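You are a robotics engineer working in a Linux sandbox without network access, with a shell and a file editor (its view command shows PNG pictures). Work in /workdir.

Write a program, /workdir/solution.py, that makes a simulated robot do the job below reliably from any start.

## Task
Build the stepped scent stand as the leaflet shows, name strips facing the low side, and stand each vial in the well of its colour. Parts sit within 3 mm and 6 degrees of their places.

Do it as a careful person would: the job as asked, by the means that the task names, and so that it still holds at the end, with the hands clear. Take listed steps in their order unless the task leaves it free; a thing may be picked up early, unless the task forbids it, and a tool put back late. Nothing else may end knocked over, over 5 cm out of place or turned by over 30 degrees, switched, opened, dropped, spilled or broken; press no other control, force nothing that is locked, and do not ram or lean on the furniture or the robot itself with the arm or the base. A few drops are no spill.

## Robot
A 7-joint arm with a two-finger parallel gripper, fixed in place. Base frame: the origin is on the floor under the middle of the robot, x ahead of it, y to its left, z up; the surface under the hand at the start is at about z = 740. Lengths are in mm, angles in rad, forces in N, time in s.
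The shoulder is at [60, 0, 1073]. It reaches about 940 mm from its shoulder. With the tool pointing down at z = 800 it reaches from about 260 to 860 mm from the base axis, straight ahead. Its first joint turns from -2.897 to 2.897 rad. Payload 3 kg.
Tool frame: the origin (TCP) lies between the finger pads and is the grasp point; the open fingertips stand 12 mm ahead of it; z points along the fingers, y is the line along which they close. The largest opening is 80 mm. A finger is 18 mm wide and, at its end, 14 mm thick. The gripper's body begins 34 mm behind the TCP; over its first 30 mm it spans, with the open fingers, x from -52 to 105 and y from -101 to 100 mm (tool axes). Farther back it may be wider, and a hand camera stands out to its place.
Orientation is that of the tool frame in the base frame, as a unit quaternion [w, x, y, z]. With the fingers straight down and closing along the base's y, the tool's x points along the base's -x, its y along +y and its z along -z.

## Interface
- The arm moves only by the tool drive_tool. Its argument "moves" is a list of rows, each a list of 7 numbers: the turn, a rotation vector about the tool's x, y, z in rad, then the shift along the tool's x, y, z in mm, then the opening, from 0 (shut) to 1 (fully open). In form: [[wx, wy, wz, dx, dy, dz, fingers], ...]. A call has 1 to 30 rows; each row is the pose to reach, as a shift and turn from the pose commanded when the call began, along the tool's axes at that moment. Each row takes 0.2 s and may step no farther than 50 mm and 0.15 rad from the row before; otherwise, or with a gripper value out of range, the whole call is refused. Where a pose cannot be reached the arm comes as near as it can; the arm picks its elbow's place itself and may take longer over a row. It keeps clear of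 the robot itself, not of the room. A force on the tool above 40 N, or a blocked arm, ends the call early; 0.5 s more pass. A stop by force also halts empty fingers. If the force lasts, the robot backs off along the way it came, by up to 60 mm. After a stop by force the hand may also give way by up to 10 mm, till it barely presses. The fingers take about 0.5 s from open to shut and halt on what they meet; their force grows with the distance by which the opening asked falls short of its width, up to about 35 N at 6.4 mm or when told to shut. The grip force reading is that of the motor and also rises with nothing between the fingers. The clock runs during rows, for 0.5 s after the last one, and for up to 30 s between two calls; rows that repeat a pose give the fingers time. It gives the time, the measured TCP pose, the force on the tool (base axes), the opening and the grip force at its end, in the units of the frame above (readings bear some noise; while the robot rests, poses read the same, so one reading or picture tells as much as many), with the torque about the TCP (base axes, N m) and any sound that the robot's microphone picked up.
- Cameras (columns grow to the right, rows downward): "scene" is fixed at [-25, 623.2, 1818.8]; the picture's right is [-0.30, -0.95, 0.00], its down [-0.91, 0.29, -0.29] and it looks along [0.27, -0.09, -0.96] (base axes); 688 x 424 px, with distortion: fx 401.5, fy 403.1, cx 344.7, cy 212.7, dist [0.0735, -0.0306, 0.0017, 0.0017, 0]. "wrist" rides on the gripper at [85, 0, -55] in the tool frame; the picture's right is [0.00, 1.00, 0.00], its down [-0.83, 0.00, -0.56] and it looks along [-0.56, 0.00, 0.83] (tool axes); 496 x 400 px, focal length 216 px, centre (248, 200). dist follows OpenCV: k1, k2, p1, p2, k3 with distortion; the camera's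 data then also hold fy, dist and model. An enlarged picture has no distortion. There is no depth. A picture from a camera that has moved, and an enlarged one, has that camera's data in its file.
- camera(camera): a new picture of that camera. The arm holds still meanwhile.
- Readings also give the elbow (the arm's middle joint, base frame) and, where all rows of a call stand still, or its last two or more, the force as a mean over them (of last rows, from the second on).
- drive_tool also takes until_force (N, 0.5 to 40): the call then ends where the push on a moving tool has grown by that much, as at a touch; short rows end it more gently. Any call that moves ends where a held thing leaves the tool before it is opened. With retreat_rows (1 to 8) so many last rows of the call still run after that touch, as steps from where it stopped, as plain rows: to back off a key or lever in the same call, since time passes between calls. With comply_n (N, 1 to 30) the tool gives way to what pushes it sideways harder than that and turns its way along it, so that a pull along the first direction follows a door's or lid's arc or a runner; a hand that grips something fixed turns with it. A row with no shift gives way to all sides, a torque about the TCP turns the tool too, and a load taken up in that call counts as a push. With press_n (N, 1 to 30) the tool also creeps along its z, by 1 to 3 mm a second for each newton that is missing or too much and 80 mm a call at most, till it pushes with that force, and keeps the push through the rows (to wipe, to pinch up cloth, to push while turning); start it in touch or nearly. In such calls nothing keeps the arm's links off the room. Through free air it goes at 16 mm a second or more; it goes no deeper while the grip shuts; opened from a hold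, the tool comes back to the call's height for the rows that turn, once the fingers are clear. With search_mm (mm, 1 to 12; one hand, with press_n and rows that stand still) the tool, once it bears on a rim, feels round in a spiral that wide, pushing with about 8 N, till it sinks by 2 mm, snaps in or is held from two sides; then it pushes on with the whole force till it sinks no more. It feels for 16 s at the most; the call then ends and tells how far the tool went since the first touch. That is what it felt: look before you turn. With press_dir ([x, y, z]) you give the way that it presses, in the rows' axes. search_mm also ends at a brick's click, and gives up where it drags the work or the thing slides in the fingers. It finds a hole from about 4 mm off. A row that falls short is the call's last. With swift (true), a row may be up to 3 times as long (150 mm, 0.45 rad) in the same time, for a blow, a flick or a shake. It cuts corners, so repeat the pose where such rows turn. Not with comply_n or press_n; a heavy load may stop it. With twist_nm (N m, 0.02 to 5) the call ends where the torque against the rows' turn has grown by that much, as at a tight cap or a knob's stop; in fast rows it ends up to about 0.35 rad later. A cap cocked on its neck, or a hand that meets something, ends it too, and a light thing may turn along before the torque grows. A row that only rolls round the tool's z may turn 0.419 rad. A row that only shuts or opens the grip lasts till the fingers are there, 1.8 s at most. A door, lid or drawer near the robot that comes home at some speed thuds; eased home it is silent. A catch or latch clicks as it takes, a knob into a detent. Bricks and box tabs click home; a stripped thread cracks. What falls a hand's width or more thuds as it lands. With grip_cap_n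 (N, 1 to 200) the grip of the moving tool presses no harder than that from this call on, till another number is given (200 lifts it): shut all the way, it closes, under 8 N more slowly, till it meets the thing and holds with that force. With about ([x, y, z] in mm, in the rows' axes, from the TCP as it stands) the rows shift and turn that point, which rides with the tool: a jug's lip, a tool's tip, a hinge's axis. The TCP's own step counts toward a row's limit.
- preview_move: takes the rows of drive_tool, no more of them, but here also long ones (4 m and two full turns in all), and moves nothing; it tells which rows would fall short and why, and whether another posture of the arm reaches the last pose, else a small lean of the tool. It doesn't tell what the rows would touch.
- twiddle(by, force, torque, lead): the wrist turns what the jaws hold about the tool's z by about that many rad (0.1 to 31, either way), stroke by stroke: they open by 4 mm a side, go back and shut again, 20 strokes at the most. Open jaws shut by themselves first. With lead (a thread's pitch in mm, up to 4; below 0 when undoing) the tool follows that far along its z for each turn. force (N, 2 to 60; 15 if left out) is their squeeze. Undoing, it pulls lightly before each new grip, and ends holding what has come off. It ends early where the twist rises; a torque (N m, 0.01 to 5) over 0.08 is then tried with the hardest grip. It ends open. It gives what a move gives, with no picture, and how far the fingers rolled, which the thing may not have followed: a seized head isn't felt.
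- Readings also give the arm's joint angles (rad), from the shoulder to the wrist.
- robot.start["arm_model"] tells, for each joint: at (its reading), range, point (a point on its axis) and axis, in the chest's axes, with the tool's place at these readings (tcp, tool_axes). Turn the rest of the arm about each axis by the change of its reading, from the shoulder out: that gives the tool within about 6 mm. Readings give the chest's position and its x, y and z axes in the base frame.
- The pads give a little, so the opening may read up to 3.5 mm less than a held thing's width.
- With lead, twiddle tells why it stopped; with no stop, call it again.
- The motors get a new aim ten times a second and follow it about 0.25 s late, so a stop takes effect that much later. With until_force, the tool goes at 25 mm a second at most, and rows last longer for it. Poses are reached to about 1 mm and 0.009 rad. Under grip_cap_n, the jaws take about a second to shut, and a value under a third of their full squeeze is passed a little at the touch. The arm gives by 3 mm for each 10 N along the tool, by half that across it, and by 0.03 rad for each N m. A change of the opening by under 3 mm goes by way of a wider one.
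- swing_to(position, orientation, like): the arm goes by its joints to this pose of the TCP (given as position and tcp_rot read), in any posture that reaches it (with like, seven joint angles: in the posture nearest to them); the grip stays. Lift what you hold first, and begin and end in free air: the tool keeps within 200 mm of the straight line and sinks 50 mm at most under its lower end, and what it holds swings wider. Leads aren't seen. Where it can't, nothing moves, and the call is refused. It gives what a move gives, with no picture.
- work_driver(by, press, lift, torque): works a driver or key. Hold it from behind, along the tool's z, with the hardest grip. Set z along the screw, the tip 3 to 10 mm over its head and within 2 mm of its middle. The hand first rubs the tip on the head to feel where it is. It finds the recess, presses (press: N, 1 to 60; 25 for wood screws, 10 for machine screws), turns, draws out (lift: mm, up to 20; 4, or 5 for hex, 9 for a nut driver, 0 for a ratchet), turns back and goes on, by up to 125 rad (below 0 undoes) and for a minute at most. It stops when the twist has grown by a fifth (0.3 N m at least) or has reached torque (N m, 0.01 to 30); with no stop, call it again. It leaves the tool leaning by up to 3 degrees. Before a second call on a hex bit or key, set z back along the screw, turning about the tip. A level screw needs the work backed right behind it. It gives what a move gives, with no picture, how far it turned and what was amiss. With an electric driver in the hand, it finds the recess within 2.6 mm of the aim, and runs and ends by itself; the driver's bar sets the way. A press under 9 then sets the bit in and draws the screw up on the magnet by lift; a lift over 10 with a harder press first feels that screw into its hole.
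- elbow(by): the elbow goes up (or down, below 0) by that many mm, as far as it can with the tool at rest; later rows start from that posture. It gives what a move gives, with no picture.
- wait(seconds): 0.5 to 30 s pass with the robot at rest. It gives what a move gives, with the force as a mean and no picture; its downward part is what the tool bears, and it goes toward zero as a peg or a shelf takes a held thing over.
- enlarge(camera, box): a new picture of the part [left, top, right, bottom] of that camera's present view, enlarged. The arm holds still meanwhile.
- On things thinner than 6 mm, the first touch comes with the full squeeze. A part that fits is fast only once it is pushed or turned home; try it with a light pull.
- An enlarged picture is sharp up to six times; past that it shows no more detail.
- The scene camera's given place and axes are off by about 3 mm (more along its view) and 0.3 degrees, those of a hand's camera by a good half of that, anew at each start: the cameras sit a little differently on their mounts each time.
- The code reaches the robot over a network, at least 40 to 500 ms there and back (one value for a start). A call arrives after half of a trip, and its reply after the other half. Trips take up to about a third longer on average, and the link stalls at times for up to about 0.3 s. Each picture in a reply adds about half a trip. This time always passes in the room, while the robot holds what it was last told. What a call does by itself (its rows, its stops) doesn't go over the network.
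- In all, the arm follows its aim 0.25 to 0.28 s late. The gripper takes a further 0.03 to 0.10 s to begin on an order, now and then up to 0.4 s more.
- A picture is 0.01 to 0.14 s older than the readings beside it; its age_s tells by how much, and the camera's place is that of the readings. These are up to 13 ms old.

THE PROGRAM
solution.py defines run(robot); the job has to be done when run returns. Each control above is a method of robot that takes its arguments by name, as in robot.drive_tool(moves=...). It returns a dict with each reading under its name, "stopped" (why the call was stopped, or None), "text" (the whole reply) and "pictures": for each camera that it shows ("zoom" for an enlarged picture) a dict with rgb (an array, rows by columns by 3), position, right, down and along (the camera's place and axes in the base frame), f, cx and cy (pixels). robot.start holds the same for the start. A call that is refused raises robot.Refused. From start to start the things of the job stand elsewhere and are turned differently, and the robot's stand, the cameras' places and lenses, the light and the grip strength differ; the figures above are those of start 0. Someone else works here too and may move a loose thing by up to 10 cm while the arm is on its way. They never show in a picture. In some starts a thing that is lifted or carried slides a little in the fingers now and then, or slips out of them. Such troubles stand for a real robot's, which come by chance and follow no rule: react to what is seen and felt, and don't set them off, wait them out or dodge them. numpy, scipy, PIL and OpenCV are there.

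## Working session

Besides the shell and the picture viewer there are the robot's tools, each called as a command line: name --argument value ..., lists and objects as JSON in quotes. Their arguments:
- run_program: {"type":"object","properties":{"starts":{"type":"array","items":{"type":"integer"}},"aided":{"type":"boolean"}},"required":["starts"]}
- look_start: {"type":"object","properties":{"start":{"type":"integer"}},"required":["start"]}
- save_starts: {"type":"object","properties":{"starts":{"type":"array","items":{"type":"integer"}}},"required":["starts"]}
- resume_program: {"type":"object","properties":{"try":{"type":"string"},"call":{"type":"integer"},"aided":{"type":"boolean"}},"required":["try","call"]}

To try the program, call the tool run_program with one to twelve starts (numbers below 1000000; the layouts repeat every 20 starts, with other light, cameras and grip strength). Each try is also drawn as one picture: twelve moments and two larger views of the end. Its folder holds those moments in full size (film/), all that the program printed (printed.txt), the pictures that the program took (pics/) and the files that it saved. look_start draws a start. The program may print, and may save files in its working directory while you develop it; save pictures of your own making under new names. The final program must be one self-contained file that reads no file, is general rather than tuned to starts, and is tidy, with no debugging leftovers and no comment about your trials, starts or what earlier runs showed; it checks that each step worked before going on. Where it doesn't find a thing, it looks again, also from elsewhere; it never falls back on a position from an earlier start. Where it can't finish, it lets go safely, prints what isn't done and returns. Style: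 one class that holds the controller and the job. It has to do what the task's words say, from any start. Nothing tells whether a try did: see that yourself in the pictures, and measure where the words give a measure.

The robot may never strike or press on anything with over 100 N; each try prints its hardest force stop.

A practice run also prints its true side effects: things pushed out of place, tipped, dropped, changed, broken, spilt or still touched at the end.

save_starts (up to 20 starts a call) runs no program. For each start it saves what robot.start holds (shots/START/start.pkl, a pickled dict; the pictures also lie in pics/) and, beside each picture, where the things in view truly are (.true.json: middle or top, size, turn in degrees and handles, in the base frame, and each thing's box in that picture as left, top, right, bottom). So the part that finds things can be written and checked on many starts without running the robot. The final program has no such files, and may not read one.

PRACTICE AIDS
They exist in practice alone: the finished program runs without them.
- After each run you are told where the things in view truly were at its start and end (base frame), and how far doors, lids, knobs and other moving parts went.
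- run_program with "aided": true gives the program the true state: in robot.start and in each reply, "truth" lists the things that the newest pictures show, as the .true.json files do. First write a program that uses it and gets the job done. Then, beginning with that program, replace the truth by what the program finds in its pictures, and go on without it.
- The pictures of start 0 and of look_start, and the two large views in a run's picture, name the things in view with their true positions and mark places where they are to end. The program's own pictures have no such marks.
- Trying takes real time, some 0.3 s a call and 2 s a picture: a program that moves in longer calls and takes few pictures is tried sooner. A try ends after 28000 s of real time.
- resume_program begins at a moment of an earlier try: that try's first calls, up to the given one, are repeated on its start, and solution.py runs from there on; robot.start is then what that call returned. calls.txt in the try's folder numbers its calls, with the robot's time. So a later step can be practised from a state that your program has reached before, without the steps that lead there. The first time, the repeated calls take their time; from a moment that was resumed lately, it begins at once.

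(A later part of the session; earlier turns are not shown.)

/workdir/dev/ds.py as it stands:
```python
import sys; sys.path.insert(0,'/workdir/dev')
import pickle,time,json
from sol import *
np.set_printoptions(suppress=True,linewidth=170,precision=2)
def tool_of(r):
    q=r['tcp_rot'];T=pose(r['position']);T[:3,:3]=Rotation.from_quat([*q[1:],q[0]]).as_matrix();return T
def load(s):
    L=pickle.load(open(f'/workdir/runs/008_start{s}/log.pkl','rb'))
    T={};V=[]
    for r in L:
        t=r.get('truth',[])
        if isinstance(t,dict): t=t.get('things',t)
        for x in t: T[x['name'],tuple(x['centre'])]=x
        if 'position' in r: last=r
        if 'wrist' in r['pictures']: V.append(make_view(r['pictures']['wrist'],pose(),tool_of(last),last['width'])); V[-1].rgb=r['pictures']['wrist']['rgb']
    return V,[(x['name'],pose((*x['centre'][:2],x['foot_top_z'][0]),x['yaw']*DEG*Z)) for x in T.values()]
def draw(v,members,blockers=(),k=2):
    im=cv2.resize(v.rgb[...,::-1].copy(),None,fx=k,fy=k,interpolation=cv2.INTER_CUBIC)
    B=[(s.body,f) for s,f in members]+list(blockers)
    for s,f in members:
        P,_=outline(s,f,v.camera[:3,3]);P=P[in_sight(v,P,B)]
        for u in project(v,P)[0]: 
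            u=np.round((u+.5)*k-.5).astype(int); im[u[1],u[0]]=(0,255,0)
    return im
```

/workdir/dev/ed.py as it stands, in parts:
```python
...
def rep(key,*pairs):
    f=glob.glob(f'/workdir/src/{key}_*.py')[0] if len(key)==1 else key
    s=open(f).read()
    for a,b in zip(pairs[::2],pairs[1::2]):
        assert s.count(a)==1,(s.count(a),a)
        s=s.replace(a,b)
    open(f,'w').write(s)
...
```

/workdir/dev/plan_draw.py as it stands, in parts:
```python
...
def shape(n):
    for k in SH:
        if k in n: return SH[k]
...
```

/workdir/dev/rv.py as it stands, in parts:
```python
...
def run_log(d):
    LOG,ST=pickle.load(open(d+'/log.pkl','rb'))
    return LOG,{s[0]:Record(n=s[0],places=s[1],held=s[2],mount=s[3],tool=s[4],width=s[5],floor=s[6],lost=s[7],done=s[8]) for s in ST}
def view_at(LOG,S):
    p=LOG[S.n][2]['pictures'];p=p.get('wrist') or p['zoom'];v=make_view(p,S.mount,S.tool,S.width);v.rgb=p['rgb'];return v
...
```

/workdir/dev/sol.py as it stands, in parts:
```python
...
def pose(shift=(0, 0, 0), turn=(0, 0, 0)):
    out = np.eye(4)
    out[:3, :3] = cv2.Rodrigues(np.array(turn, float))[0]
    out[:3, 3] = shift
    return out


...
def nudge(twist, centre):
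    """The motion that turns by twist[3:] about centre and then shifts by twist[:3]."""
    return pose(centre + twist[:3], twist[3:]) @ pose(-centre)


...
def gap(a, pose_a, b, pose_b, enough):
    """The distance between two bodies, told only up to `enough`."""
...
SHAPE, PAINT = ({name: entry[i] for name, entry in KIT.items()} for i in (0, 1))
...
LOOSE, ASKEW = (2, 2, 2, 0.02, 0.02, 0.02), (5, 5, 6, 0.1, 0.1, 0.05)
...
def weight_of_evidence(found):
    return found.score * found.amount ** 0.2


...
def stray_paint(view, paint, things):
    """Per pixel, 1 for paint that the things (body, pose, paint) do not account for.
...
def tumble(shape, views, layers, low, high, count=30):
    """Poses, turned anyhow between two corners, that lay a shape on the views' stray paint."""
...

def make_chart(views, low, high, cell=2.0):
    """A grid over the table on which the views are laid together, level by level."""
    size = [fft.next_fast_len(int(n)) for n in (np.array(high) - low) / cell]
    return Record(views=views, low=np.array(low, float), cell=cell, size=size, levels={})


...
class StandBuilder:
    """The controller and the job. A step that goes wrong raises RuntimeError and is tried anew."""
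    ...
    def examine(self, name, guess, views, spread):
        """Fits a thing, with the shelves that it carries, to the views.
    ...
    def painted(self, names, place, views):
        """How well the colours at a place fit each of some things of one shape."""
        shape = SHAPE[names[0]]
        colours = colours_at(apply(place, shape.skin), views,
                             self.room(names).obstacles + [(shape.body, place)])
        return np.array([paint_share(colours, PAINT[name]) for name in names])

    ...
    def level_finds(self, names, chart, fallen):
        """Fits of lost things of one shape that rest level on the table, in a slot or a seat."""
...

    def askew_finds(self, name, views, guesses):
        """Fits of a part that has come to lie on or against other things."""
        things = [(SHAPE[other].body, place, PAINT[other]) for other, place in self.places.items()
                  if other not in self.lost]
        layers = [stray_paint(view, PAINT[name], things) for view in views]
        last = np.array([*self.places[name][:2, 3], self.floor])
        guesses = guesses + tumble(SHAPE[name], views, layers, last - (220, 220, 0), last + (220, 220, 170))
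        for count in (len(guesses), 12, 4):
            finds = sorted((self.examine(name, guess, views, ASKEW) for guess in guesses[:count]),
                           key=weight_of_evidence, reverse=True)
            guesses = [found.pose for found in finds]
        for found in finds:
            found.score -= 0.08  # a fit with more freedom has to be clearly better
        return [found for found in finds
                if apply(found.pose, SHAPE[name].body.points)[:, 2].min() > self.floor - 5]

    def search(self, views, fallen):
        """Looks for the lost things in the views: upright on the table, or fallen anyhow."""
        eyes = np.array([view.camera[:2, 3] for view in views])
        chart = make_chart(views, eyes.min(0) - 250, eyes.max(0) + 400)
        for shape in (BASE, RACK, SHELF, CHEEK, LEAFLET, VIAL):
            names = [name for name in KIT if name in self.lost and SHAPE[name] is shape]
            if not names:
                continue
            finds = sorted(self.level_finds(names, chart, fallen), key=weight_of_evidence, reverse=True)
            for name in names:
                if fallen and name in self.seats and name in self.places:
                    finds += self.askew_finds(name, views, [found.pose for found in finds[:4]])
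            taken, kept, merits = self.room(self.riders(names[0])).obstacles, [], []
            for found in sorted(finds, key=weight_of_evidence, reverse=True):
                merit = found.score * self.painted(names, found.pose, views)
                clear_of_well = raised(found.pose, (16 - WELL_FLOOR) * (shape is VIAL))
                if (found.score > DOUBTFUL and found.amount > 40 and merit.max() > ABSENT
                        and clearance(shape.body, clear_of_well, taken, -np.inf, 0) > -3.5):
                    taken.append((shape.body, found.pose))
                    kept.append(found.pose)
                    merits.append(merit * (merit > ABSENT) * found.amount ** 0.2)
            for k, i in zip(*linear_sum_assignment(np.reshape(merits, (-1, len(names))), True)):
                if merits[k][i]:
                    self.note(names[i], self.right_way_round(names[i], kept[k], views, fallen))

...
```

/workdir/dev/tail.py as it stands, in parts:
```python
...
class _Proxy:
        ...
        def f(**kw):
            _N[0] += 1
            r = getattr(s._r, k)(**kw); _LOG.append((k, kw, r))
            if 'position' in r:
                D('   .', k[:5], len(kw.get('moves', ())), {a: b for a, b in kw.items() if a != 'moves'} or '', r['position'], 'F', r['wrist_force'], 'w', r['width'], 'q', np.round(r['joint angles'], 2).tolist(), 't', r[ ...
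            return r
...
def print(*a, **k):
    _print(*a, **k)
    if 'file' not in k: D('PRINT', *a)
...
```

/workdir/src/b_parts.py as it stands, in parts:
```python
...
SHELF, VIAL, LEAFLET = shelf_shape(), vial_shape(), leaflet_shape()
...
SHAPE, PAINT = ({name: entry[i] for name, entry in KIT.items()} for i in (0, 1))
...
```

```bash
cd /workdir; sed -n 331,700p src/f_job.py; cat dev/t14.py dev/tail.py dev/chaos.py dev/pc.py dev/pv.py
```

```text
            return place
        options += [option @ pose(16 * Z, np.pi * X) for option in options if fallen]
        return max(options, key=lambda option: wells_seen(option) - 0.15 * option[2, 2])

    def find_kit(self):
        """Finds the kit, the table's height and the error of the hand camera's mount."""
        views = []
        while self.lost and self.searches < 2:
            views += self.survey()
            self.searches += 1
            for _ in range(2):
                self.search(views, fallen=False)
                self.calibrate(views)
                self.calibrate(views)
        if self.lost & {"base", *CHEEKS, *ROWS}:
            raise RuntimeError("not found: " + ", ".join(sorted(self.lost)))
        for name in self.places:
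            self.places[name] = self.examine(name, self.places[name], views, CLOSE).pose
        things = self.room().obstacles
        feet = np.vstack([apply(place, solid.points)[:, :2] for solid, place in things])
        self.table = Record(views=views, things=things, rim=ConvexHull(feet).equations)

    def calibrate(self, views):
        names = [name for name in self.places if SHAPE[name] is not CHEEK
                 and name not in ("rack", "leaflet")]
        self.mount, rise, motions = calibrate([(SHAPE[name], self.places[name]) for name in names],
                                              views, self.room(names).obstacles, self.floor, self.mount)
        self.floor += rise
        motions = dict(zip(names, motions))
        for name, place in self.places.items():
            self.places[name] = motions.get(name, pose(rise * Z)) @ place
        for view in views:
            view.camera = view.given @ self.mount

    def find_lost(self):
        """Looks for the lost things round where they were last, then all over the table."""
        views, tried = [], []
        for name in [name for name in KIT if name in self.lost and name in self.places]:
            place = self.places[name]
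            if name in self.lost and all(norm((place - other)[:2, 3]) > 100 for other in tried):
                tried.append(place)
                views += self.views_round(place)
                self.review(views, place)
                self.search(views, fallen=True)
        if self.lost:
            self.search(views + self.survey(), fallen=True)
        self.searches += 1
        self.unfound = set(self.lost)
        self.done = {name for name in self.done if self.is_seated(name)}

    def goal(self, name, places=None):
        carrier, seat = self.seats[name]
        return (places or self.places)[carrier] @ seat

    def is_seated(self, name, place=None):
        if name in self.lost or name not in self.places:
            return False
        miss = inverse(self.goal(name)) @ (self.places[name] if place is None else place)
        angle = np.arccos(min(miss[2, 2], 1)) if SHAPE[name] is VIAL else norm(turn_of(miss))
        centre = SHAPE[name].body.centre
        return norm(apply(miss, centre) - centre) < 3.5 and angle < 6 * DEG

    # ------------------------------------------------------------ planning

    def cost_in_turn(self, name, place, enough=EASY, cleared=False):
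        """What it will cost to seat a part from a place (None: its seat) when its turn comes.

        cleared leaves out the vials that are still loose then.
        """
        order, places = list(self.seats), dict(self.places)
        for earlier in order[:order.index(name)]:
            if earlier not in self.done:
                places[earlier] = self.goal(earlier, places)
        loose = [later for later in order[order.index(name):] if cleared and SHAPE[later] is VIAL]
        goal = self.goal(name, places)
        move = choose_grasp(self.room([name, *loose], places), SHAPE[name],
                            goal if place is None else place, goal, enough)
        return move.cost if move else np.inf

    def choose_seating(self):
        """Picks the stand's low side and the cheeks' order so that the hand has most room."""
        def trouble(name):
            cost = self.cost_in_turn(name, self.places[name], 1)
            return cost if cost < EASY else min(
                cost, self.cost_in_turn(name, self.places[name], 1, cleared=True) + EASY,
                self.cost_in_turn(name, None) + 2 * AWKWARD, 20 * AWKWARD)

        def total(base, seats, count=None):
            self.places["base"], self.seats = base, seats
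            return sum(trouble(name) for name in list(seats)[:count] if name not in self.lost)

        orders = [seating(CHEEKS[::i], (-k * SLOT_X, k * SLOT_X)) for i in (1, -1) for k in (1, -1)]
        options = [(base, min(orders, key=lambda seats: total(base, seats, len(CHEEKS))))
                   for base in (self.places["base"], self.places["base"] @ pose(turn=np.pi * Z))]
        self.places["base"], self.seats = min(options, key=lambda option: total(*option))

    def free_spots(self, name, near, keep_clear=(), lying=False):
        """Poses for a part on bare table within easy reach, the near and roomy ones first.

        It stands upright there (a cheek in a free slot), or lies as it does now.
        """
        solid, spots = SHAPE[name].body, []
        obstacles = self.room([name]).obstacles + list(keep_clear)
        if name in CHEEKS and not lying:
            yield from (slot for slot in self.slots() if norm((slot - near)[:3, 3]) > 10
                        and clearance(solid, raised(slot, 15), obstacles, -np.inf, 0) >= 0)
            return
        rest = max(SHAPE[name].rests, key=lambda rest: rest[2, :3] @ (near[2, :3] if lying else Z))
        yaws = (0, 90, 180, 270) if lying else (0, 90) if name in ROWS else [0]
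        for distance in range(400, 741, 20):
            for bearing in np.arange(-FARTHEST_BEARING, FARTHEST_BEARING, 20 / distance):
                spot = pose((*self.shoulder[:2], self.floor), bearing * Z) @ pose(distance * X)
                if max(self.table.rim @ (*spot[:2, 3], 1)) > (-70 if lying else -20):
                    continue
                for turned in [spot @ pose(turn=yaw * DEG * Z) @ rest for yaw in yaws]:
                    space = clearance(solid, turned, obstacles, -np.inf, 70)
                    if space > 20:
                        spots.append((norm((spot - near)[:2, 3]) - 4 * space, turned))
        offered = []
        for _, spot in sorted(spots, key=lambda entry: entry[0]):
            if all(norm((spot - other)[:3] @ (40, 40, 40, 1)) > 39 for other in offered):
                under = apply(spot, solid.points) * (1, 1, 0) + self.floor * Z
                colours = colours_at(under, self.table.views, self.table.things)
                if len(colours) == 0 or paint_share(colours, "table") > 0.9:
                    offered.append(spot)
                    yield spot

    def plan(self, name, goal, fixed=()):
        """The first move toward getting a part to a goal: it may be to clear a vial away."""
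        shape, start = SHAPE[name], self.places[name]
        loose = [other for other in self.places if SHAPE[other] is VIAL
                 and other not in (name, *fixed, *self.done, *self.lost)]
        move = choose_grasp(self.room([name]), shape, start, goal)
        if not move or move.cost > EASY:
            cleared = self.room([name, *loose])
            better = (choose_grasp(cleared, shape, start, goal)
                      or shape is SHELF and choose_drag(cleared, start, goal))
            if better and (not move or better.cost + EASY < move.cost):
                swept = [(shape.body, better.goal)] + [
                    (solid, end.tool) for end in (better.take, better.put)
                    for solid in (HAND, fingers(end.opening))]
                space = {vial: clearance(VIAL.body, self.places[vial], swept, -np.inf, 9) for vial in loose}
                if min(space.values(), default=9) < 8:
                    return self.plan_aside(min(space, key=space.get), swept, (name, *fixed)) or (
                        move and Record(name=name, **vars(move)))
                move = better
        return move and Record(name=name, **vars(move))

    def easy_spots(self, name, keep_clear=()):
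        """Free spots from where a part is easy to seat."""
        least = self.cost_in_turn(name, None)
        return (spot for spot in islice(self.free_spots(name, self.places[name], keep_clear), 25)
                if self.cost_in_turn(name, spot) < least + EASY)

    def plan_aside(self, name, keep_clear=(), fixed=()):
        """The first move toward getting a part to an easy spot."""
        moves = (self.plan(name, spot, fixed) for spot in self.easy_spots(name, keep_clear))
        return next(filter(None, moves), None)

    def plan_turn(self, name):
        """The first move toward laying a fallen part so that the hand can stand it up."""
        ends, room = [self.goal(name), *islice(self.easy_spots(name), 8)], self.room([name])
        for spot in islice(self.free_spots(name, self.places[name], lying=True), 120):
            onward = (choose_grasp(room, SHAPE[name], spot, end, 2 * AWKWARD) for end in ends)
            if any(move and move.cost < 2 * AWKWARD for move in onward):
                move = self.plan(name, spot)
                if move:
                    return move
        return None

    def next_move(self, name):
        """The next move for the part in turn; a later part that it would shut in goes first."""
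        for later in self.seats:
            if later != name and later not in self.done | self.lost and later not in CHEEKS:
                cost = self.cost_in_turn(later, self.places[later], AWKWARD, cleared=True)
                move = cost > AWKWARD and self.plan_aside(later)
                if move and move.name == later and not move.drags and move.cost < cost - EASY:
                    return move
        return (self.plan(name, self.goal(name)) or self.plan_aside(name)
                or self.places[name][2, 2] < 0.7 and self.plan_turn(name))

    # ------------------------------------------------------------ handling

    def reach_for(self, move):
        """Brings the open fingers to a part, looking on the way."""
        name, take = move.name, move.take
        self.travel(take.tool, take.opening)
        for height in (32, 24, 0):
            self.look(name)
            tool = self.places[name] @ take.twin @ move.grasp.pose
            shift = norm((tool - take.tool)[:3, 3])
            if shift > 6 or shift > 1.5 and not stance(
                    self.room([name]), SHAPE[name], self.places[name], [take.twin], move.grasp,
                    [take.opening - move.grasp.width]):
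                raise RuntimeError(f"the grasp no longer suits the {name}")
            if height:
                self.settle(raised(tool, height), 1)
            if height == 24:
                self.lower(tool[2, 3], 3, until_force=5)
        if norm((self.tool - tool)[:3, 3]) > 4:
            self.snags.append((fingers(take.opening), raised(self.tool, -5)))
            raise RuntimeError(f"the fingers did not get to the {name}")

    def take(self, move):
        """Grips the part that the fingers are round and lifts it."""
        name, grasp = move.name, move.grasp
        self.set_fingers(0)
        if abs(self.width + 1 - grasp.width) > 3.5:
            self.set_fingers(move.take.opening)
            self.lost.add(name)
            raise RuntimeError(f"the fingers missed the {name}")
        offset = inverse(self.places.pop(name) @ move.take.twin @ grasp.pose) @ self.tool
        self.snags = []
        self.held = Record(name=name, width=grasp.width, misses=0, bias=np.zeros(3),
                           pose=grasp.pose @ pose(offset[:3, 3] * (1, 0, 1), turn_of(offset) * Y))
        self.rise(20)

    def drag(self, move):
        """Draws a shelf along the table with the fingertips on it."""
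        self.lost.add(move.name)
        self.places[move.name] = move.goal
        end = pose((move.put.tool - move.take.tool)[:3, 3]) @ self.aim
        self.press([self.aim] * 4 + paced([self.aim, end], 5, 0.1), 3)

    def put(self, spot=None):
        """Sets the held part down at a spot, or else in its seat, and lets go."""
        name, shape = self.held.name, SHAPE[self.held.name]
        needed = [self.seats[name][0]] if spot is None else []
        self.held.misses += 1

        def aim(twins):
            goal = self.goal(name) if spot is None else spot
            put = stance(self.room(), shape, goal, twins, self.held, LEAVING_PLAYS, slack=1.5)
            if not put:
                raise RuntimeError(f"the hand has no room to set the {name} down")
            return Record(goal=goal, **vars(put))

        put = aim(shape.twins)
        self.travel(put.tool, 0)
        self.look(*needed)
        self.follow([raised(aim([put.twin]).tool, 26)], 15, until_force=6)
        self.look(*needed)
        put = aim([put.twin])
        self.settle(pose(self.held.bias) @ raised(put.tool, 19 if shape is SHELF else 14.5), 0.6)
        above = self.tool
        if not (self.feel_in(put.tool[2, 3]) and self.lies_home(put.goal)):
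            pushed = (self.tool - above)[:3, 3] * (1, 1, 0)
            self.held.bias = 0.7 * self.held.bias + pushed / max(norm(pushed) / 1.2, 1)
            raise RuntimeError(f"the {name} does not go in")
        self.let_go(put.goal, put.opening)
        found = self.examine(name, put.goal, [self.picture()], LOOSE if needed else ROUGH)
        if found.amount > 35:
            if found.score < DOUBTFUL or needed and not self.is_seated(name, found.pose):
                self.lost.add(name)
                raise RuntimeError(f"the {name} is not seen as it was set down")
            if not needed:
                self.places[name] = found.pose

    def lies_home(self, goal):
        """Whether both ends of the held board are down."""
        shape = SHAPE[self.held.name]
        if shape is VIAL:
            return True
        self.picture()
        return np.ptp(shape.body.points @ (self.held_place() - goal)[2, :3]) < 6.5

    def let_go(self, place, opening):
        self.places[self.held.name], self.held = place, None
        self.set_fingers(opening)
        self.rise(20)

    def put_aside(self):
        held, shape = self.held, SHAPE[self.held.name]
        place = self.held_place()
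        spots = chain(*[islice(self.free_spots(held.name, place, lying=lying), 60)
                        for lying in (False, True)[:1 + (place[2, 2] < 0.9)]])
        for spot in spots:
            if stance(self.room(), shape, spot, shape.twins, held, LEAVING_PLAYS):
                return self.put(spot)
        raise RuntimeError(f"there is no room to set the {held.name} down")

    # ------------------------------------------------------------ the job

    def step(self, name):
        """Makes one move toward seating a part."""
        needed = {name, self.seats[name][0]}
        if self.lost - (self.unfound - needed):
            self.find_lost()
        if self.lost & needed:
            raise RuntimeError("not found: " + ", ".join(self.lost & needed))
        if self.held:
            if self.held.name == name and self.held.misses % 4 < 3:
                return self.put()
            self.held.misses += 1
            return self.put_aside()
        if self.is_seated(name):
            return None
        move = not self.riders(name) and self.next_move(name)
        if not move:
            self.snags = []
            self.lost.add(name)
            raise RuntimeError(f"the {name} cannot be got at")
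        self.reach_for(move)
        if move.drags:
            return self.drag(move)
        self.take(move)
        home = move.name == name and np.allclose(move.goal, self.goal(name), atol=(0.1,) * 3 + (10,))
        return self.put(None if home else move.goal)

    def inspect(self):
        """Looks the finished stand over; what is not in its seat is to be done again."""
        self.review(self.views_round(self.places["base"]), self.places["base"], ROWS)
        if self.lost - self.unfound:
            self.find_lost()
        self.done = {name for name in self.done if self.is_seated(name)}

    def to_do(self):
        return [name for name in self.seats if name not in self.done]

    def build(self):
        self.find_kit()
        self.choose_seating()
        tries = dict.fromkeys(self.seats, TRIES)
        while self.to_do() and tries[self.to_do()[0]]:
            name = self.to_do()[0]
            tries[name] -= 1
            try:
                self.step(name)
                if self.is_seated(name):
                    self.done.add(name)
                if not self.to_do():
                    self.inspect()
            except self.setbacks as setback:
                print(f"At the {name}: {setback}.")

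    def leave(self):
        """Sets down what is still held and takes the hand clear."""
        for _ in range(3):
            if self.held:
                with suppress(*self.setbacks):
                    self.put_aside()
        with suppress(*self.setbacks):
            if self.held:
                self.lower(self.floor, 4, until_force=4)
                self.let_go(self.held_place(), self.held.width + 12)
        with suppress(*self.setbacks):
            self.rise(self.floor + 230 - self.aim[2, 3])

    def run(self):
        try:
            self.build()
        except self.setbacks as setback:
            print(f"Stopped: {setback}.")
        finally:
            self.leave()
        print("Not done: " + ", ".join(self.to_do()) if self.to_do() else "The stand is built and filled.")


def run(robot):
    StandBuilder(robot).run()
# replay a search for lost things: t14.py RUN:last_picture[:count] ...
from rv import *
I=[]
for a in sys.argv[1:]:
    d,n,*c=a.split(':');LOG,ST=run_log('runs/'+d);ns=[m for m in sorted(ST) if m<=int(n)][-int(c[0] if c else 3):]
    S=ST[ns[-1]];B=StandBuilder(Record(start=LOG[0][2],Refused=KeyError));V=[view_at(LOG,ST[m]) for m in ns]
    B.places,B.lost,B.done,B.floor=dict(S.places),set(S.lost),set(S.done),S.floor;t=time.time();B.search(V,True);t=time.time()-t
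    print(a,[(k,B.places[k][:3,3].round().tolist(),B.places[k][2,:3].round(2).tolist(),round(float(B.examine(k,B.places[k],V,CLOSE).score),2)) for k in S.lost-B.lost],B.lost or '','%.0fs'%t)
    I.append(cv2.resize(draw(V[-2],[(SHAPE[k],B.places[k]) for k in S.lost-B.lost],k=1),None,fx=1,fy=1))
while len(I)%4 and len(I)>4:I.append(I[0]*0)
cv2.imwrite('/workdir/view/a.png',np.vstack([np.hstack(I[i:i+4]) for i in range(0,len(I),4)]))
import pickle as _pk, time as _tm, traceback as _tb, sys as _sys
np.set_printoptions(suppress=True, linewidth=200, precision=1)
_LOG = []; _F = open('dbg.txt', 'w'); _N = [0]
def D(*a): print(_N[0], *a, file=_F, flush=True)
class _Proxy:
    def __init__(s, r): s._r = r; s.start = r.start; s.Refused = r.Refused; _LOG.append(('start', {}, dict(r.start)))
    def __getattr__(s, k):
        def f(**kw):
            _N[0] += 1
            r = getattr(s._r, k)(**kw); _LOG.append((k, kw, r))
            if 'position' in r:
                D('   .', k[:5], len(kw.get('moves', ())), {a: b for a, b in kw.items() if a != 'moves'} or '', r['position'], 'F', r['wrist_force'], 'w', r['width'], 'q', np.round(r['joint angles'], 2).tolist(), 't', r['time'], r['stopped'] or '', r.get('sound', '') or '')
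            return r
        return f
def _d(m, c=None):
    c = np.zeros(3) if c is None else c
    return '%s %s' % (np.round(apply(m, c) - c, 1), np.round(turn_of(m) / DEG, 1))
_fih = fit_in_hand
def fit_in_hand(shape, frame, view, blockers, down):
    m = _fih(shape, frame, view, blockers, down); r = fit([(shape, m @ frame)], [view], blockers, -np.inf, FIRM)
    D('  fit <hand>' if norm(m[:3, 3]) < 2.5 and norm(turn_of(m)) < .04 else 'SLID', '%.2f %d' % (r.score, r.amount), _d(m))
    return m
_STATES = []
class _B(StandBuilder):
    def examine(s, name, guess, views, *a):
        r = super().examine(name, guess, views, *a)
        if r.amount > 10 and (r.score > .2 or len(views) < 2): D('  ex', _sys._getframe(1).f_code.co_name, name, r.pose[:3, 3], '%.2f %d' % (r.score, r.amount), 'paint %.2f/0' % s.painted([name], r.pose, views)[0], _d(r.motion, guess[:3, 3]))
        return r
    def picture(s):
        v = super().picture()
        _STATES.append((_N[0], dict(s.places), s.held and (s.held.name, s.held.pose), s.mount, s.tool, s.width, s.floor, set(s.lost), set(s.done)))
        return v
    def reach_for(s, plan):
        D('TAKE', plan.name, 'DRAG' * plan.drags, 'cost %.1f' % plan.cost, plan.grasp.pose[:3, 3], 'tilt %.0f %.0f' % (tilt_of(plan.take.tool) / DEG, tilt_of(plan.put.tool) / DEG), 'open', plan.take.opening)
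        return super().reach_for(plan)
    def put(s, *a):
        D('PUT', s.held.name, a[0][:3, 3] if a and a[0] is not None else 'seat'); return super().put(*a)
    def settle(s, t, *a):
        n = _N[0]; super().settle(t, *a); D('  settled', _N[0] - n, _d(s.tool @ inverse(t), t[:3, 3]))
    def lower(s, h, *a, **k):
        t = s.tool; r = super().lower(h, *a, **k); D('  lowered', r, 'over %.1f' % (s.tool[2, 3] - h), _d(s.tool @ inverse(t), t[:3, 3])); return r
    def find_kit(s, *a):
        super().find_kit(*a); D('SURVEY', 'lost', s.lost, 'mount', _d(s.mount), 'floor %.2f' % s.floor)
_print = print
def print(*a, **k):
    _print(*a, **k)
    if 'file' not in k: D('PRINT', *a)
def run(robot):
    t = _tm.time()
    try: _B(_Proxy(robot)).run()
    except Exception: print(_tb.format_exc()[-700:])
    D('END real %.0f cpu %.0f' % (_tm.time() - t, _tm.process_time()))
    _pk.dump((_LOG, _STATES), open('log.pkl', 'wb'))
_B0 = _B
class _B(_B0):
    dropped = ()
    def travel(s, target, opening):
        if s.held and s.held.name not in s.dropped:
            s.dropped += (s.held.name,)
            rng = np.random.default_rng(int(abs(s.robot.start['position'][0]) * 10) + len(s.dropped))
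            if rng.random() < _P[s.held.name.split()[-1]]:
                s.rise(); room, load = s.room(), s.load()
                path = route(room, load, free_above(room, load, s.aim), free_above(room, load, target))
                aims = paced([s.aim, *path], 35, .125)[:22]; k = int(len(aims) * rng.uniform(.15, .9))
                rows = [[*turn_of(t), *t[:3, 3], 0 if i < k else (s.held.width + 8) / 80] for i, t in enumerate(inverse(s.aim) @ aims[:k + 2])]
                s.read(s.robot.drive_tool(moves=np.array(rows).tolist())); s.aim = s.tool
                D('DROP', s.held.name, (s.tool @ inverse(s.held.pose))[:3, 3]); s.drive([s.aim] * 3)
        return super().travel(target, opening)
    def find_lost(s):
        l = set(s.lost); t = _tm.process_time(); super().find_lost()
        D('FOUND', [(n, s.places[n][:3, 3].round().tolist(), s.places[n][2, :3].round(2).tolist()) for n in l - s.lost], 'lost', s.lost, '%.0fs' % (_tm.process_time() - t))
    def to_do(s):
        r = [n for n in super().to_do() if _P[n.split()[-1]] >= 0]
        return [n for n in r if not ('vial' in n and s.fails.get(n, 0) > 3 and not s.held)]
    fails = {}
    def step(s, n):
        try: return super().step(n)
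        except RuntimeError: s.fails[n] = s.fails.get(n, 0) + 1; raise
def print(*a, **k):
    if 'file' in k: _print(*a, **k)
    else: D('PRINT', *a)
_P = dict(cheek=0.7, shelf=0.7, vial=-1); TRIES=6
_P = dict(cheek=0, shelf=0.3, vial=0.6)
```

```bash
cd /workdir; export OMP_NUM_THREADS=1; cat dev/build.py dev/ev.sh dev/t11.py dev/t8.py dev/rv.py; python3 dev/build.py; python3 dev/t14.py 017_start44:{140,154,163,252} 017_start45:{150,194} 017_start46:{144,212}
```

```text
import glob,sys
s=''.join(open(f).read() for f in sorted(glob.glob('/workdir/src/*.py')))
open('/workdir/dev/sol.py','w').write(s)
if len(sys.argv)>1:
    if sys.argv[1]!='final':
        for f in sys.argv[1:]: s+='\n\n'+open(f).read()
    open('/workdir/solution.py','w').write(s)
#!/bin/bash
# events of runs
for d in "$@"; do echo "== $d"; grep -h "SLID\|DROP\|FOUND\|PRINT\|END\|TAKE.*cost [0-9][0-9]\|Error" $d/dbg.txt | grep -v "slipped out" | sed 's/  */ /g;s/\[ /[/g;s/PRINT At the //;s/ lost set()//;s/\.0\b//g;s/ note//g;s/[(),]//g' | cut -c1-150 | awk '{k=$0;sub(/^[0-9]+ /,"",k);sub(/ [0-9]+s$/,"",k); if(!(k in s))print; s[k]=1}'; done
# replay the first survey of logged runs through find_kit: t11.py RUN...
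from rv import *
import sol
L=pickle.load(open('/workdir/dev/layouts.pkl','rb'))
def replay(d):
    LOG,ST=run_log(d);s=int(d.split('start')[1])
    ns=sorted(ST)[:11];B=StandBuilder(Record(start=LOG[0][2],Refused=KeyError));V=[view_at(LOG,ST[n]) for n in ns]
    Q=[V,[]];B.survey=lambda:Q.pop(0)
    T={};ch=[]
    for n,f in L[s%20]:
        n={'slotted base':'base','cheek rack':'rack'}.get(n,n.replace(' scent',''))
        T.setdefault('leaflet' if 'leaflet' in n else 'cheek' if 'stepped' in n else n,[]).append(f)
    F=[];ex=B.examine
    def e(name,g,v,sp):
        r=ex(name,g,v,sp);N=[n for n in KIT if SHAPE[n] is SHAPE[name]]
        dist=min(norm((r.pose-f)[:2,3]) for n in N for f in T.get('cheek' if n in CHEEKS else n))
        if sp==ROUGH and dist>25 and r.amount>40:F.append((round(r.score,2),round(B.painted(N,r.pose,v).max(),2),name.split()[-1]))
        return r
    B.examine=e;t=time.time()
    try:B.find_kit()
    except RuntimeError as x:print(x)
    t=time.time()-t
    E=[(round(min(norm((p-f)[:2]@(50*(SHAPE[n] in(SHELF,CHEEK) if 0 else n in ROWS or n in CHEEKS),0,0,1)) for f in T['cheek' if n in CHEEKS else n]),1),n) for n,p in B.places.items()]
    S=[(round(ex(n,p,V,CLOSE).score,2),round(B.painted([n],p,V)[0],2),n) for n,p in B.places.items()]
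    print(s,B.lost or '','err',*max(e for e in E if e[1]!='leaflet'),'leaf',[float(e[0]) for e in E if e[1]=='leaflet'],'| low',*min(S),'| paint',*min(S,key=lambda x:x[1]),'| false',*max(F,default=''),'%.0fs'%t,flush=True)
if __name__=='__main__':
    for d in sys.argv[1:]:replay(d)
# offline dry run of the planner
from plan_draw import *
import sol,os
L=pickle.load(open('dev/layouts.pkl','rb'))
def maker(s):
    B=StandBuilder(Record(start=pickle.load(open(f'shots/{s%20}/start.pkl','rb')),Refused=KeyError));ch=list(CHEEKS)
    for n,f in L[s%20]:
        n={'slotted base':'base','cheek rack':'rack'}.get(n,n.replace(' scent',''))
        if 'leaflet' in n:n='leaflet'
        if n=='stepped cheek':n=ch.pop()
        if n in KIT:B.places[n]=f
    B.lost=set()
    feet=np.vstack([apply(p,b.points)[:,:2] for b,p in B.room().obstacles])
    B.table=Record(views=[],things=[],rim=ConvexHull(feet).equations)
    return B
sol.colours_at=lambda *a:np.zeros((0,3))
def dry(B):
    o=[]
    for name in B.seats:
        for k in range(6):
            if name in B.done:break
            m=B.next_move(name)
            if not m:o.append(name[:3]+':XXXX');B.places[name]=B.goal(name);B.done.add(name);break
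            B.opening=B.width=m.take.opening;rm=B.room();ld=B.load()
            r1=route(rm,ld,free_above(rm,ld,B.aim),free_above(rm,ld,m.take.tool))
            B.held=Record(name=m.name,pose=m.grasp.pose);rm=B.room([m.name]);ld=B.load();B.held=None
            r2=route(rm,ld,free_above(rm,ld,m.take.tool),free_above(rm,ld,m.put.tool));B.aim=m.put.tool
            w=''
            for r in (r1,r2):
                if r is None:w+='NOROUTE';continue
                A=[posture(B.shoulder,t) for t in r]
                if min(a.spare for a in A)<5 or min(a.bend for a in A)<.12 or max(a.twist for a in A)>2:w+='(!sp%.0f b%.2f t%.1f)'%(min(a.spare for a in A),min(a.bend for a in A),max(a.twist for a in A))
            B.places[m.name]=m.goal
            seated=m.name==name and B.is_seated(name)
            if seated:B.done.add(name)
            if not seated or m.cost>7 or w:o.append('%s%s:%.0f/%d%s'%('' if seated else 'DRAG-' if m.drags else 'PARK-',m.name[:3],m.cost,round(tilt_of(m.take.tool)/DEG),w))
        else:o.append('LOOP')
    return o
if __name__=='__main__':
  for s in map(int,sys.argv[1:]):
    t0=time.time();B=maker(s);B.choose_seating();t1=time.time()
    print(s,' '.join(dry(B)),'%.0f+%.0fs'%(t1-t0,time.time()-t1),flush=True)
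# overlay of the believed state on logged pictures: rv.py run out zoom n1 n2 ...
from ds import *
def run_log(d):
    LOG,ST=pickle.load(open(d+'/log.pkl','rb'))
    return LOG,{s[0]:Record(n=s[0],places=s[1],held=s[2],mount=s[3],tool=s[4],width=s[5],floor=s[6],lost=s[7],done=s[8]) for s in ST}
def view_at(LOG,S):
    p=LOG[S.n][2]['pictures'];p=p.get('wrist') or p['zoom'];v=make_view(p,S.mount,S.tool,S.width);v.rgb=p['rgb'];return v
def overlay(LOG,ST,n,k=2):
    n=max(m for m in ST if m<=n);S=ST[n];v=view_at(LOG,S)
    nx=[m for m in ST if m>n];P=ST[min(nx)].places if nx else S.places
    M=[(SHAPE[a],f) for a,f in S.places.items() if a not in S.lost]
    if S.held:M.append((SHAPE[S.held[0]],S.tool@inverse(S.held[1])))
    im=draw(v,M,k=k);cv2.putText(im,str(n),(5,25),0,.8,(255,255,255),2);return im
if __name__=='__main__':
    LOG,ST=run_log(sys.argv[1]);k=int(sys.argv[2]);I=[overlay(LOG,ST,int(n),k) for n in sys.argv[3:]]
    c=2 if k>1 else 3
    while len(I)%c and len(I)>c:I.append(I[0]*0)
    cv2.imwrite('/workdir/view/a.png',np.vstack([np.hstack(I[i:i+c]) for i in range(0,len(I),c)]))
017_start44:140 [] {'base note shelf'} 5s
017_start44:154 [('base note shelf', [192.0, 701.0, 771.0], [-0.13, -0.04, -0.99], 0.35)]  4s
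017_start44:163 [('base note shelf', [211.0, 747.0, 751.0], [-0.1, 0.03, 0.99], 0.72)]  4s
017_start44:252 [] {'top note shelf'} 5s
017_start45:150 [('orange vial', [445.0, 341.0, 740.0], [0.0, -0.0, 1.0], 0.63)]  2s
017_start45:194 [('green vial', [621.0, 265.0, 751.0], [-1.0, -0.0, -0.0], 0.59)]  2s
017_start46:144 [('heart note shelf', [313.0, 657.0, 752.0], [-0.07, 0.17, 0.98], 0.68)]  5s
017_start46:212 [('top note shelf', [256.0, 566.0, 740.0], [-0.0, 0.0, 1.0], 0.71)]  5s
```

View /workdir/view/a.png

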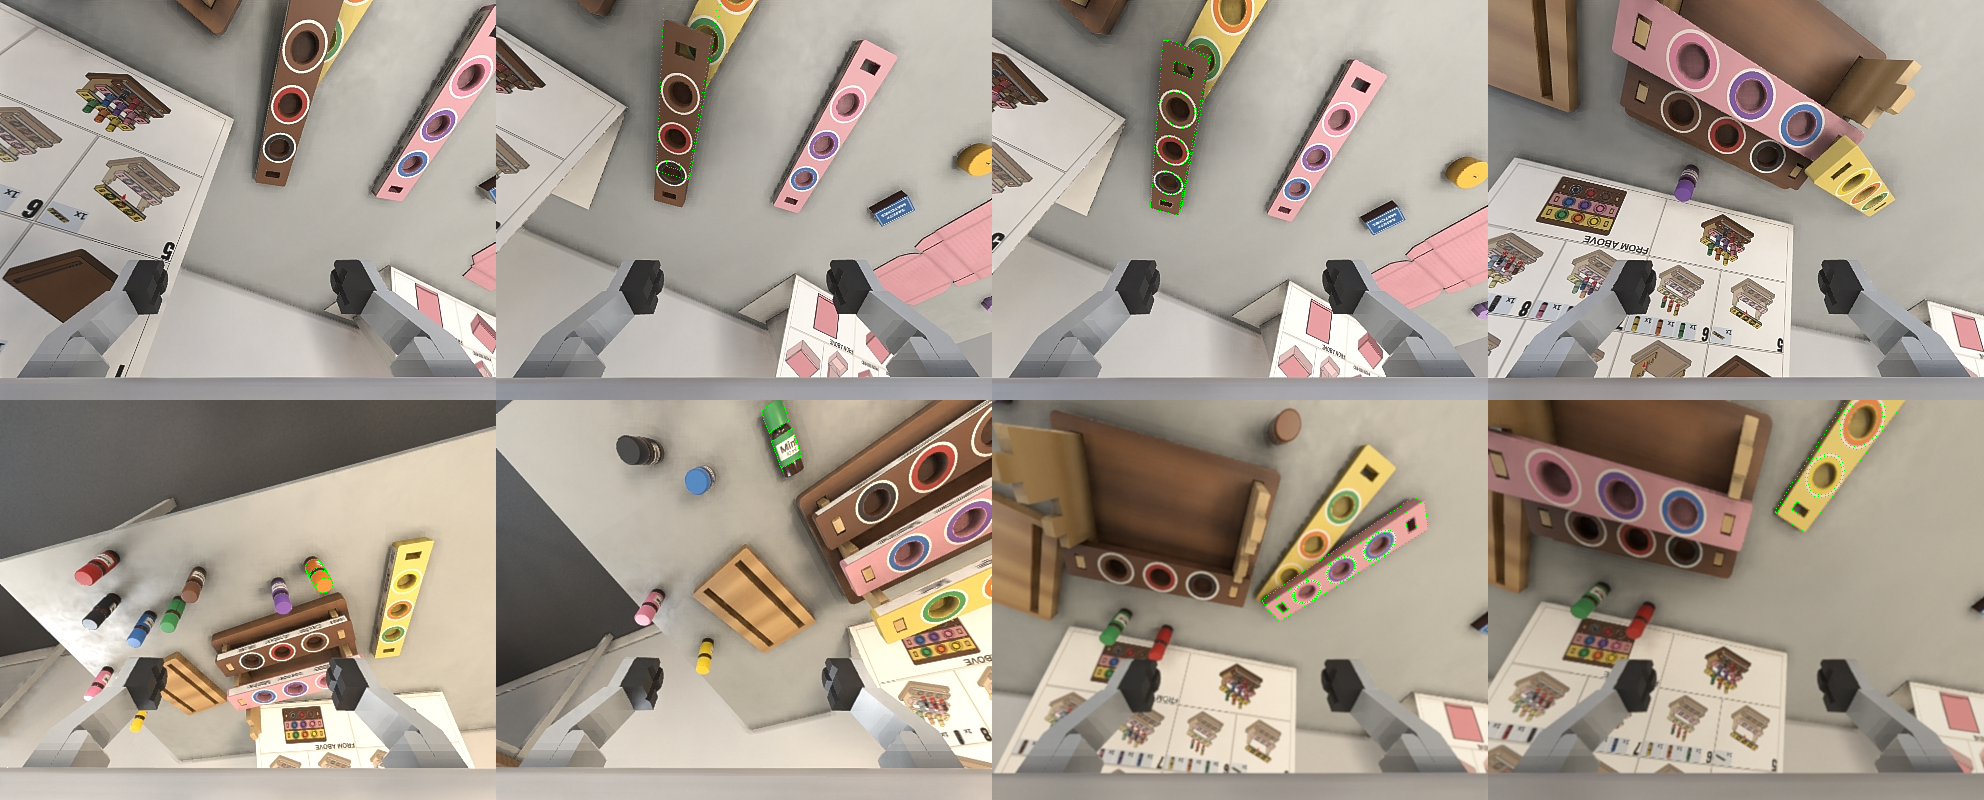

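```bash
cd /workdir/dev; export OMP_NUM_THREADS=1; cat ed.py; cat > /tmp/e3.py <<'E'
from ed import *
rep('f','''        for count in (len(guesses), 12, 4):
            finds = sorted((self.examine(name, guess, views, ASKEW) for guess in guesses[:count]),
                           key=weight_of_evidence, reverse=True)
            guesses = [found.pose for found in finds]
''','''        for kept, varied in ((12, 0), (6, 3), (10, 0), (4, 2), (8, 0), (3, 0), (0, 0)):
            finds = sorted((self.examine(name, guess, views, ASKEW) for guess in guesses),
                           key=weight_of_evidence, reverse=True)
            guesses = [found.pose for found in finds[:kept]]
            guesses += [guess @ change for guess in guesses[:varied] for change in lookalikes(SHAPE[name])]
''')
rep('d','''def make_chart(''','''def lookalikes(shape):
    """Turns about a shape's middle and slides along it that change its outline little."""
    solid = shape.body
    along, *across = np.eye(3)[np.argsort(-np.ptp(solid.points, axis=0))]
    twists = [np.r_[0, 0, 0, quarters * np.pi / 2 * along] for quarters in (1, 2, 3)]
    twists += [np.r_[0, 0, 0, np.pi * axis] for axis in across]
    twists += [np.r_[share * solid.radius * along, 0, 0, 0] for share in (-0.45, -0.3, -0.15, 0.15, 0.3, 0.45)]
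    return [nudge(twist, solid.centre) for twist in twists]


def make_chart(''')
E
PYTHONPATH=. python3 /tmp/e3.py; cd ..; python3 dev/build.py; python3 dev/t14.py 017_start44:{140,154,163,252} 017_start45:{150,194} 017_start46:{144,212}
```

```text
import glob
def rep(key,*pairs):
    f=glob.glob(f'/workdir/src/{key}_*.py')[0] if len(key)==1 else key
    s=open(f).read()
    for a,b in zip(pairs[::2],pairs[1::2]):
        assert s.count(a)==1,(s.count(a),a)
        s=s.replace(a,b)
    open(f,'w').write(s)
def cut(key,a,b,new):
    f=glob.glob(f'/workdir/src/{key}_*.py')[0] if len(key)==1 else key
    s=open(f).read();assert s.count(a)==1,(s.count(a),a);i=s.index(a);j=s.index(b,i+1) if b else len(s)
    open(f,'w').write(s[:i]+new+s[j:])
017_start44:140 [] {'base note shelf'} 8s
017_start44:154 [('base note shelf', [211.0, 747.0, 751.0], [-0.1, 0.02, 1.0], 0.73)]  8s
017_start44:163 [('base note shelf', [211.0, 747.0, 751.0], [-0.1, 0.03, 0.99], 0.72)]  9s
017_start44:252 [] {'top note shelf'} 8s
017_start45:150 [('orange vial', [445.0, 341.0, 740.0], [0.0, -0.0, 1.0], 0.63)]  5s
017_start45:194 [('green vial', [621.0, 265.0, 751.0], [-1.0, -0.0, -0.0], 0.59)]  4s
017_start46:144 [('heart note shelf', [313.0, 657.0, 752.0], [-0.07, 0.17, 0.98], 0.68)]  9s
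017_start46:212 [('top note shelf', [256.0, 566.0, 740.0], [-0.0, 0.0, 1.0], 0.71)]  7s
```

```bash
cd /workdir; export OMP_NUM_THREADS=1; cat > dev/t15.py <<'E'
# show the stray-paint layers and best askew fits
from rv import *
import sol
I=[]
for a in sys.argv[1:]:
    d,n=a.split(':');LOG,ST=run_log('runs/'+d);ns=[m for m in sorted(ST) if m<=int(n)][-3:]
    S=ST[ns[-1]];B=StandBuilder(Record(start=LOG[0][2],Refused=KeyError));V=[view_at(LOG,ST[m]) for m in ns]
    B.places,B.lost,B.done,B.floor=dict(S.places),set(S.lost),set(S.done),S.floor
    name=[*S.lost][0]
    things=[(SHAPE[o].body,p,PAINT[o]) for o,p in B.places.items() if o not in B.lost]
    F=B.askew_finds(name,V,[])
    print(a,B.places[name][:3,3].round(),[(f.pose[:3,3].round().tolist(),f.pose[2,:3].round(2).tolist(),round(f.score,2),round(B.painted([name],f.pose,V)[0],2)) for f in F])
    for v in V:
        l=stray_paint(v,PAINT[name],things);im=draw(v,[(SHAPE[name],f.pose) for f in F[:1]],k=1)
        im[l<-.3]//=2;im[(l>.2)&(l<.7)]=(0,0,255);I.append(im)
cv2.imwrite('/workdir/view/a.png',np.vstack([np.hstack(I[i:i+3]) for i in range(0,len(I),3)]))
E
python3 dev/t15.py 017_start44:{140,252}
```

```text
017_start44:140 [225. 668. 867.] [([200.0, 705.0, 755.0], [-0.13, 0.04, 0.99], np.float64(0.65), np.float64(0.85)), ([200.0, 705.0, 755.0], [-0.13, 0.04, 0.99], np.float64(0.65), np.float64(0.85)), ([200.0, 705.0, 755.0], [0.13, -0.04, 0.99], np.float64(0.65), np.float64(0.79))]
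017_start44:252 [204. 542. 908.] []
```

View /workdir/view/a.png

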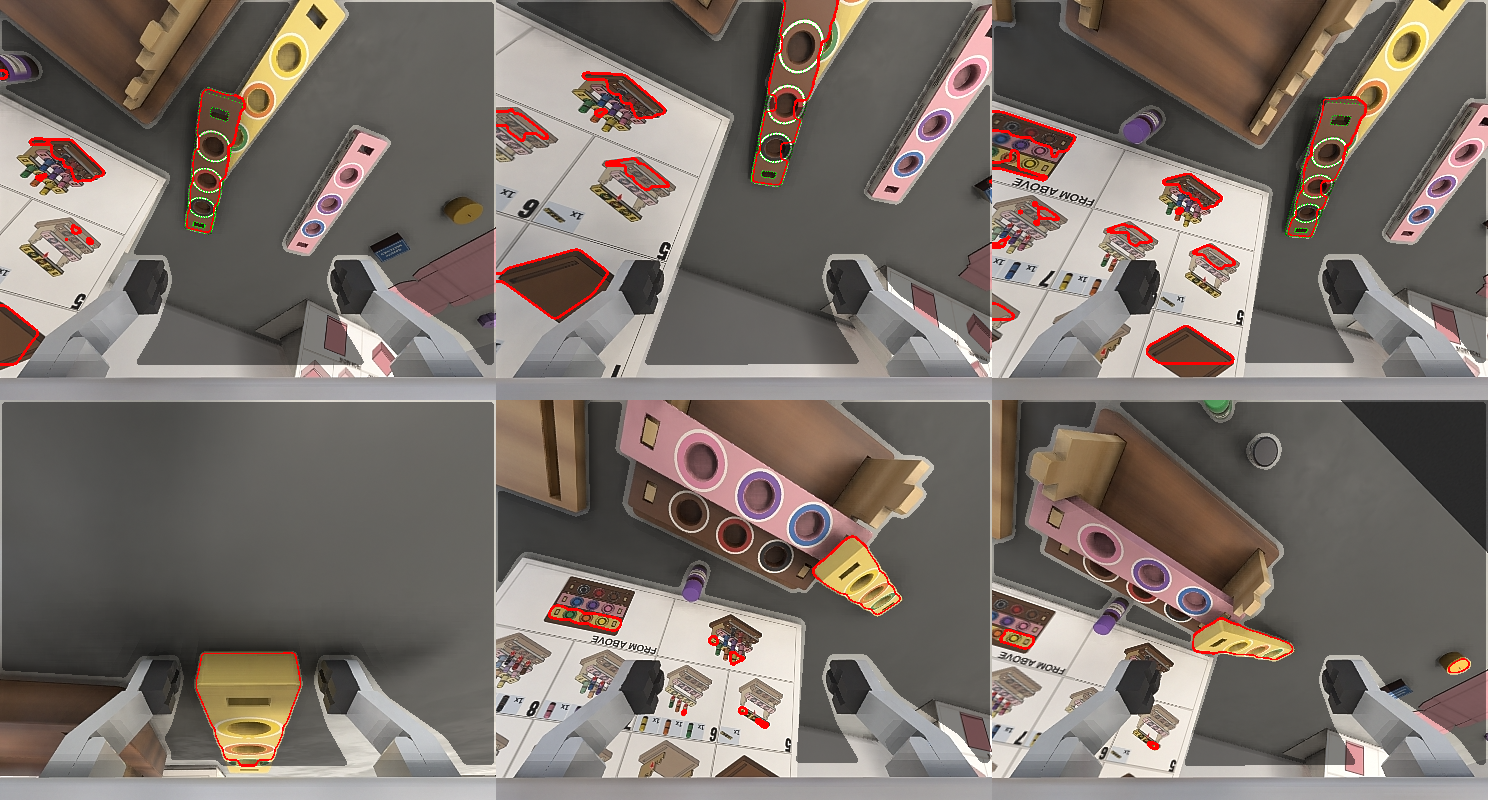

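```bash
cd /workdir; export OMP_NUM_THREADS=1; python3 - <<'E'
import sys;sys.path.insert(0,'dev')
from rv import *
LOG,ST=run_log('runs/017_start44');print([n for n in sorted(ST) if n>230][:40])
E
sed -i 's/t=time.time();B.search(V,True)/t=time.time();B.review(V,B.places[[*S.lost][0]]);B.search(V,True)/' dev/t14.py; python3 dev/t14.py 017_start44:{140,255}
```

```text
[234, 238, 247, 252, 257, 260, 262, 264, 269, 274, 279, 284, 286, 288, 290, 292, 294, 296, 298, 301, 303, 305, 307, 309, 314, 317, 319, 321, 323, 325, 327, 329, 331, 334, 336, 338, 340, 342, 344, 346]
017_start44:140 [] {'base note shelf'} 8s
017_start44:255 [] {'top note shelf'} 8s
```

```bash
cd /workdir; export OMP_NUM_THREADS=1; python3 dev/t14.py 017_start44:{257,305,307,309}; python3 - <<'E'
import sys;sys.path.insert(0,'dev')
from rv import *
LOG,ST=run_log('runs/017_start44');ns=[m for m in sorted(ST) if m<=140][-3:]
S=ST[ns[-1]];B=StandBuilder(Record(start=LOG[0][2],Refused=KeyError));V=[view_at(LOG,ST[m]) for m in ns]
B.places,B.lost,B.done,B.floor=dict(S.places),set(S.lost),set(S.done),S.floor
n='base note shelf';F=B.askew_finds(n,V,[]);p=F[0].pose
for o in B.places:
    g=gap(SHELF.body,p,SHAPE[o].body,B.places[o],5)
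    if g<5:print(o,g)
eyes = np.array([view.camera[:2, 3] for view in V]);chart = make_chart(V, eyes.min(0) - 250, eyes.max(0) + 400)
finds = sorted(B.level_finds([n], chart, True), key=weight_of_evidence, reverse=True)
for f in finds[:4]+B.askew_finds(n,V,[f.pose for f in finds[:4]]):print(f.pose[:3,3].round(),f.pose[2,:3].round(2),round(f.score,2),round(f.amount),B.painted([n],f.pose,V))
E
```

```text
017_start44:257 [] {'top note shelf'} 9s
017_start44:305 [('top note shelf', [202.0, 599.0, 834.0], [-0.69, -0.01, -0.72], 0.67)]  9s
017_start44:307 [] {'top note shelf'} 8s
017_start44:309 [] {'top note shelf'} 7s
top note shelf 0.1403608939819989
[124. 619. 740.] [-0. -0.  1.] 0.51 747 [0.38]
[ 88. 581. 740.] [ 0. -0.  1.] 0.53 545 [0.26]
[124. 619. 756.] [-0.  0. -1.] 0.53 336 [0.44]
[ 93. 586. 756.] [-0. -0. -1.] 0.54 230 [0.25]
[124. 619. 740.] [-0.  0.  1.] 0.4 820 [0.38]
[124. 619. 740.] [ 0. -0.  1.] 0.4 820 [0.44]
[124. 619. 740.] [-0.  0.  1.] 0.4 823 [0.38]
```

```bash
cd /workdir/dev; export OMP_NUM_THREADS=1; cat > /tmp/e3.py <<'E'
from ed import *
rep('f','''    def askew_finds(self, name, views, guesses):
        """Fits of a part that has come to lie on or against other things."""
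''','''    def askew_finds(self, name, views):
        """Fits of a part that has come to lie on or against other things."""
        def merit(found):
            return weight_of_evidence(found) * min(self.painted([name], found.pose, views)[0], 0.6)

''','''guesses = guesses + tumble(''','guesses = tumble(','''            finds = sorted((self.examine(name, guess, views, ASKEW) for guess in guesses),
                           key=weight_of_evidence, reverse=True)''','''            finds = sorted((self.examine(name, guess, views, ASKEW) for guess in guesses),
                           key=merit, reverse=True)''',
'''finds = sorted(self.level_finds(names, chart, fallen), key=weight_of_evidence, reverse=True)''','''finds = self.level_finds(names, chart, fallen)''',
'''self.askew_finds(name, views, [found.pose for found in finds[:4]])''','self.askew_finds(name, views)')
E
PYTHONPATH=. python3 /tmp/e3.py; cd ..; sed -i 's/askew_finds(name,V,\[\])/askew_finds(name,V)/' dev/t15.py; python3 dev/build.py; python3 dev/t14.py 017_start44:{140,154,163,257,305} 017_start45:{150,194} 017_start46:{144,212};python3 dev/t15.py 017_start44:{257,305}
```

```text
017_start44:140 [('base note shelf', [200.0, 705.0, 755.0], [-0.13, 0.04, 0.99], 0.73)]  7s
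017_start44:154 [('base note shelf', [212.0, 747.0, 751.0], [-0.1, -0.02, 1.0], 0.71)]  7s
017_start44:163 [('base note shelf', [211.0, 747.0, 751.0], [-0.1, 0.03, 0.99], 0.73)]  7s
017_start44:257 [] {'top note shelf'} 9s
017_start44:305 [('top note shelf', [202.0, 599.0, 834.0], [-0.69, -0.01, -0.72], 0.67)]  9s
017_start45:150 [('orange vial', [445.0, 341.0, 740.0], [0.0, -0.0, 1.0], 0.63)]  5s
017_start45:194 [('green vial', [621.0, 265.0, 751.0], [-1.0, -0.0, -0.0], 0.59)]  4s
017_start46:144 [] {'heart note shelf'} 8s
017_start46:212 [('top note shelf', [256.0, 566.0, 740.0], [-0.0, 0.0, 1.0], 0.71)]  7s
017_start44:257 [204. 542. 908.] []
017_start44:305 [204. 542. 908.] [([203.0, 601.0, 832.0], [0.69, 0.01, -0.72], np.float64(0.59), np.float64(0.94)), ([203.0, 600.0, 833.0], [0.69, 0.01, -0.72], np.float64(0.58), np.float64(0.91))]
```

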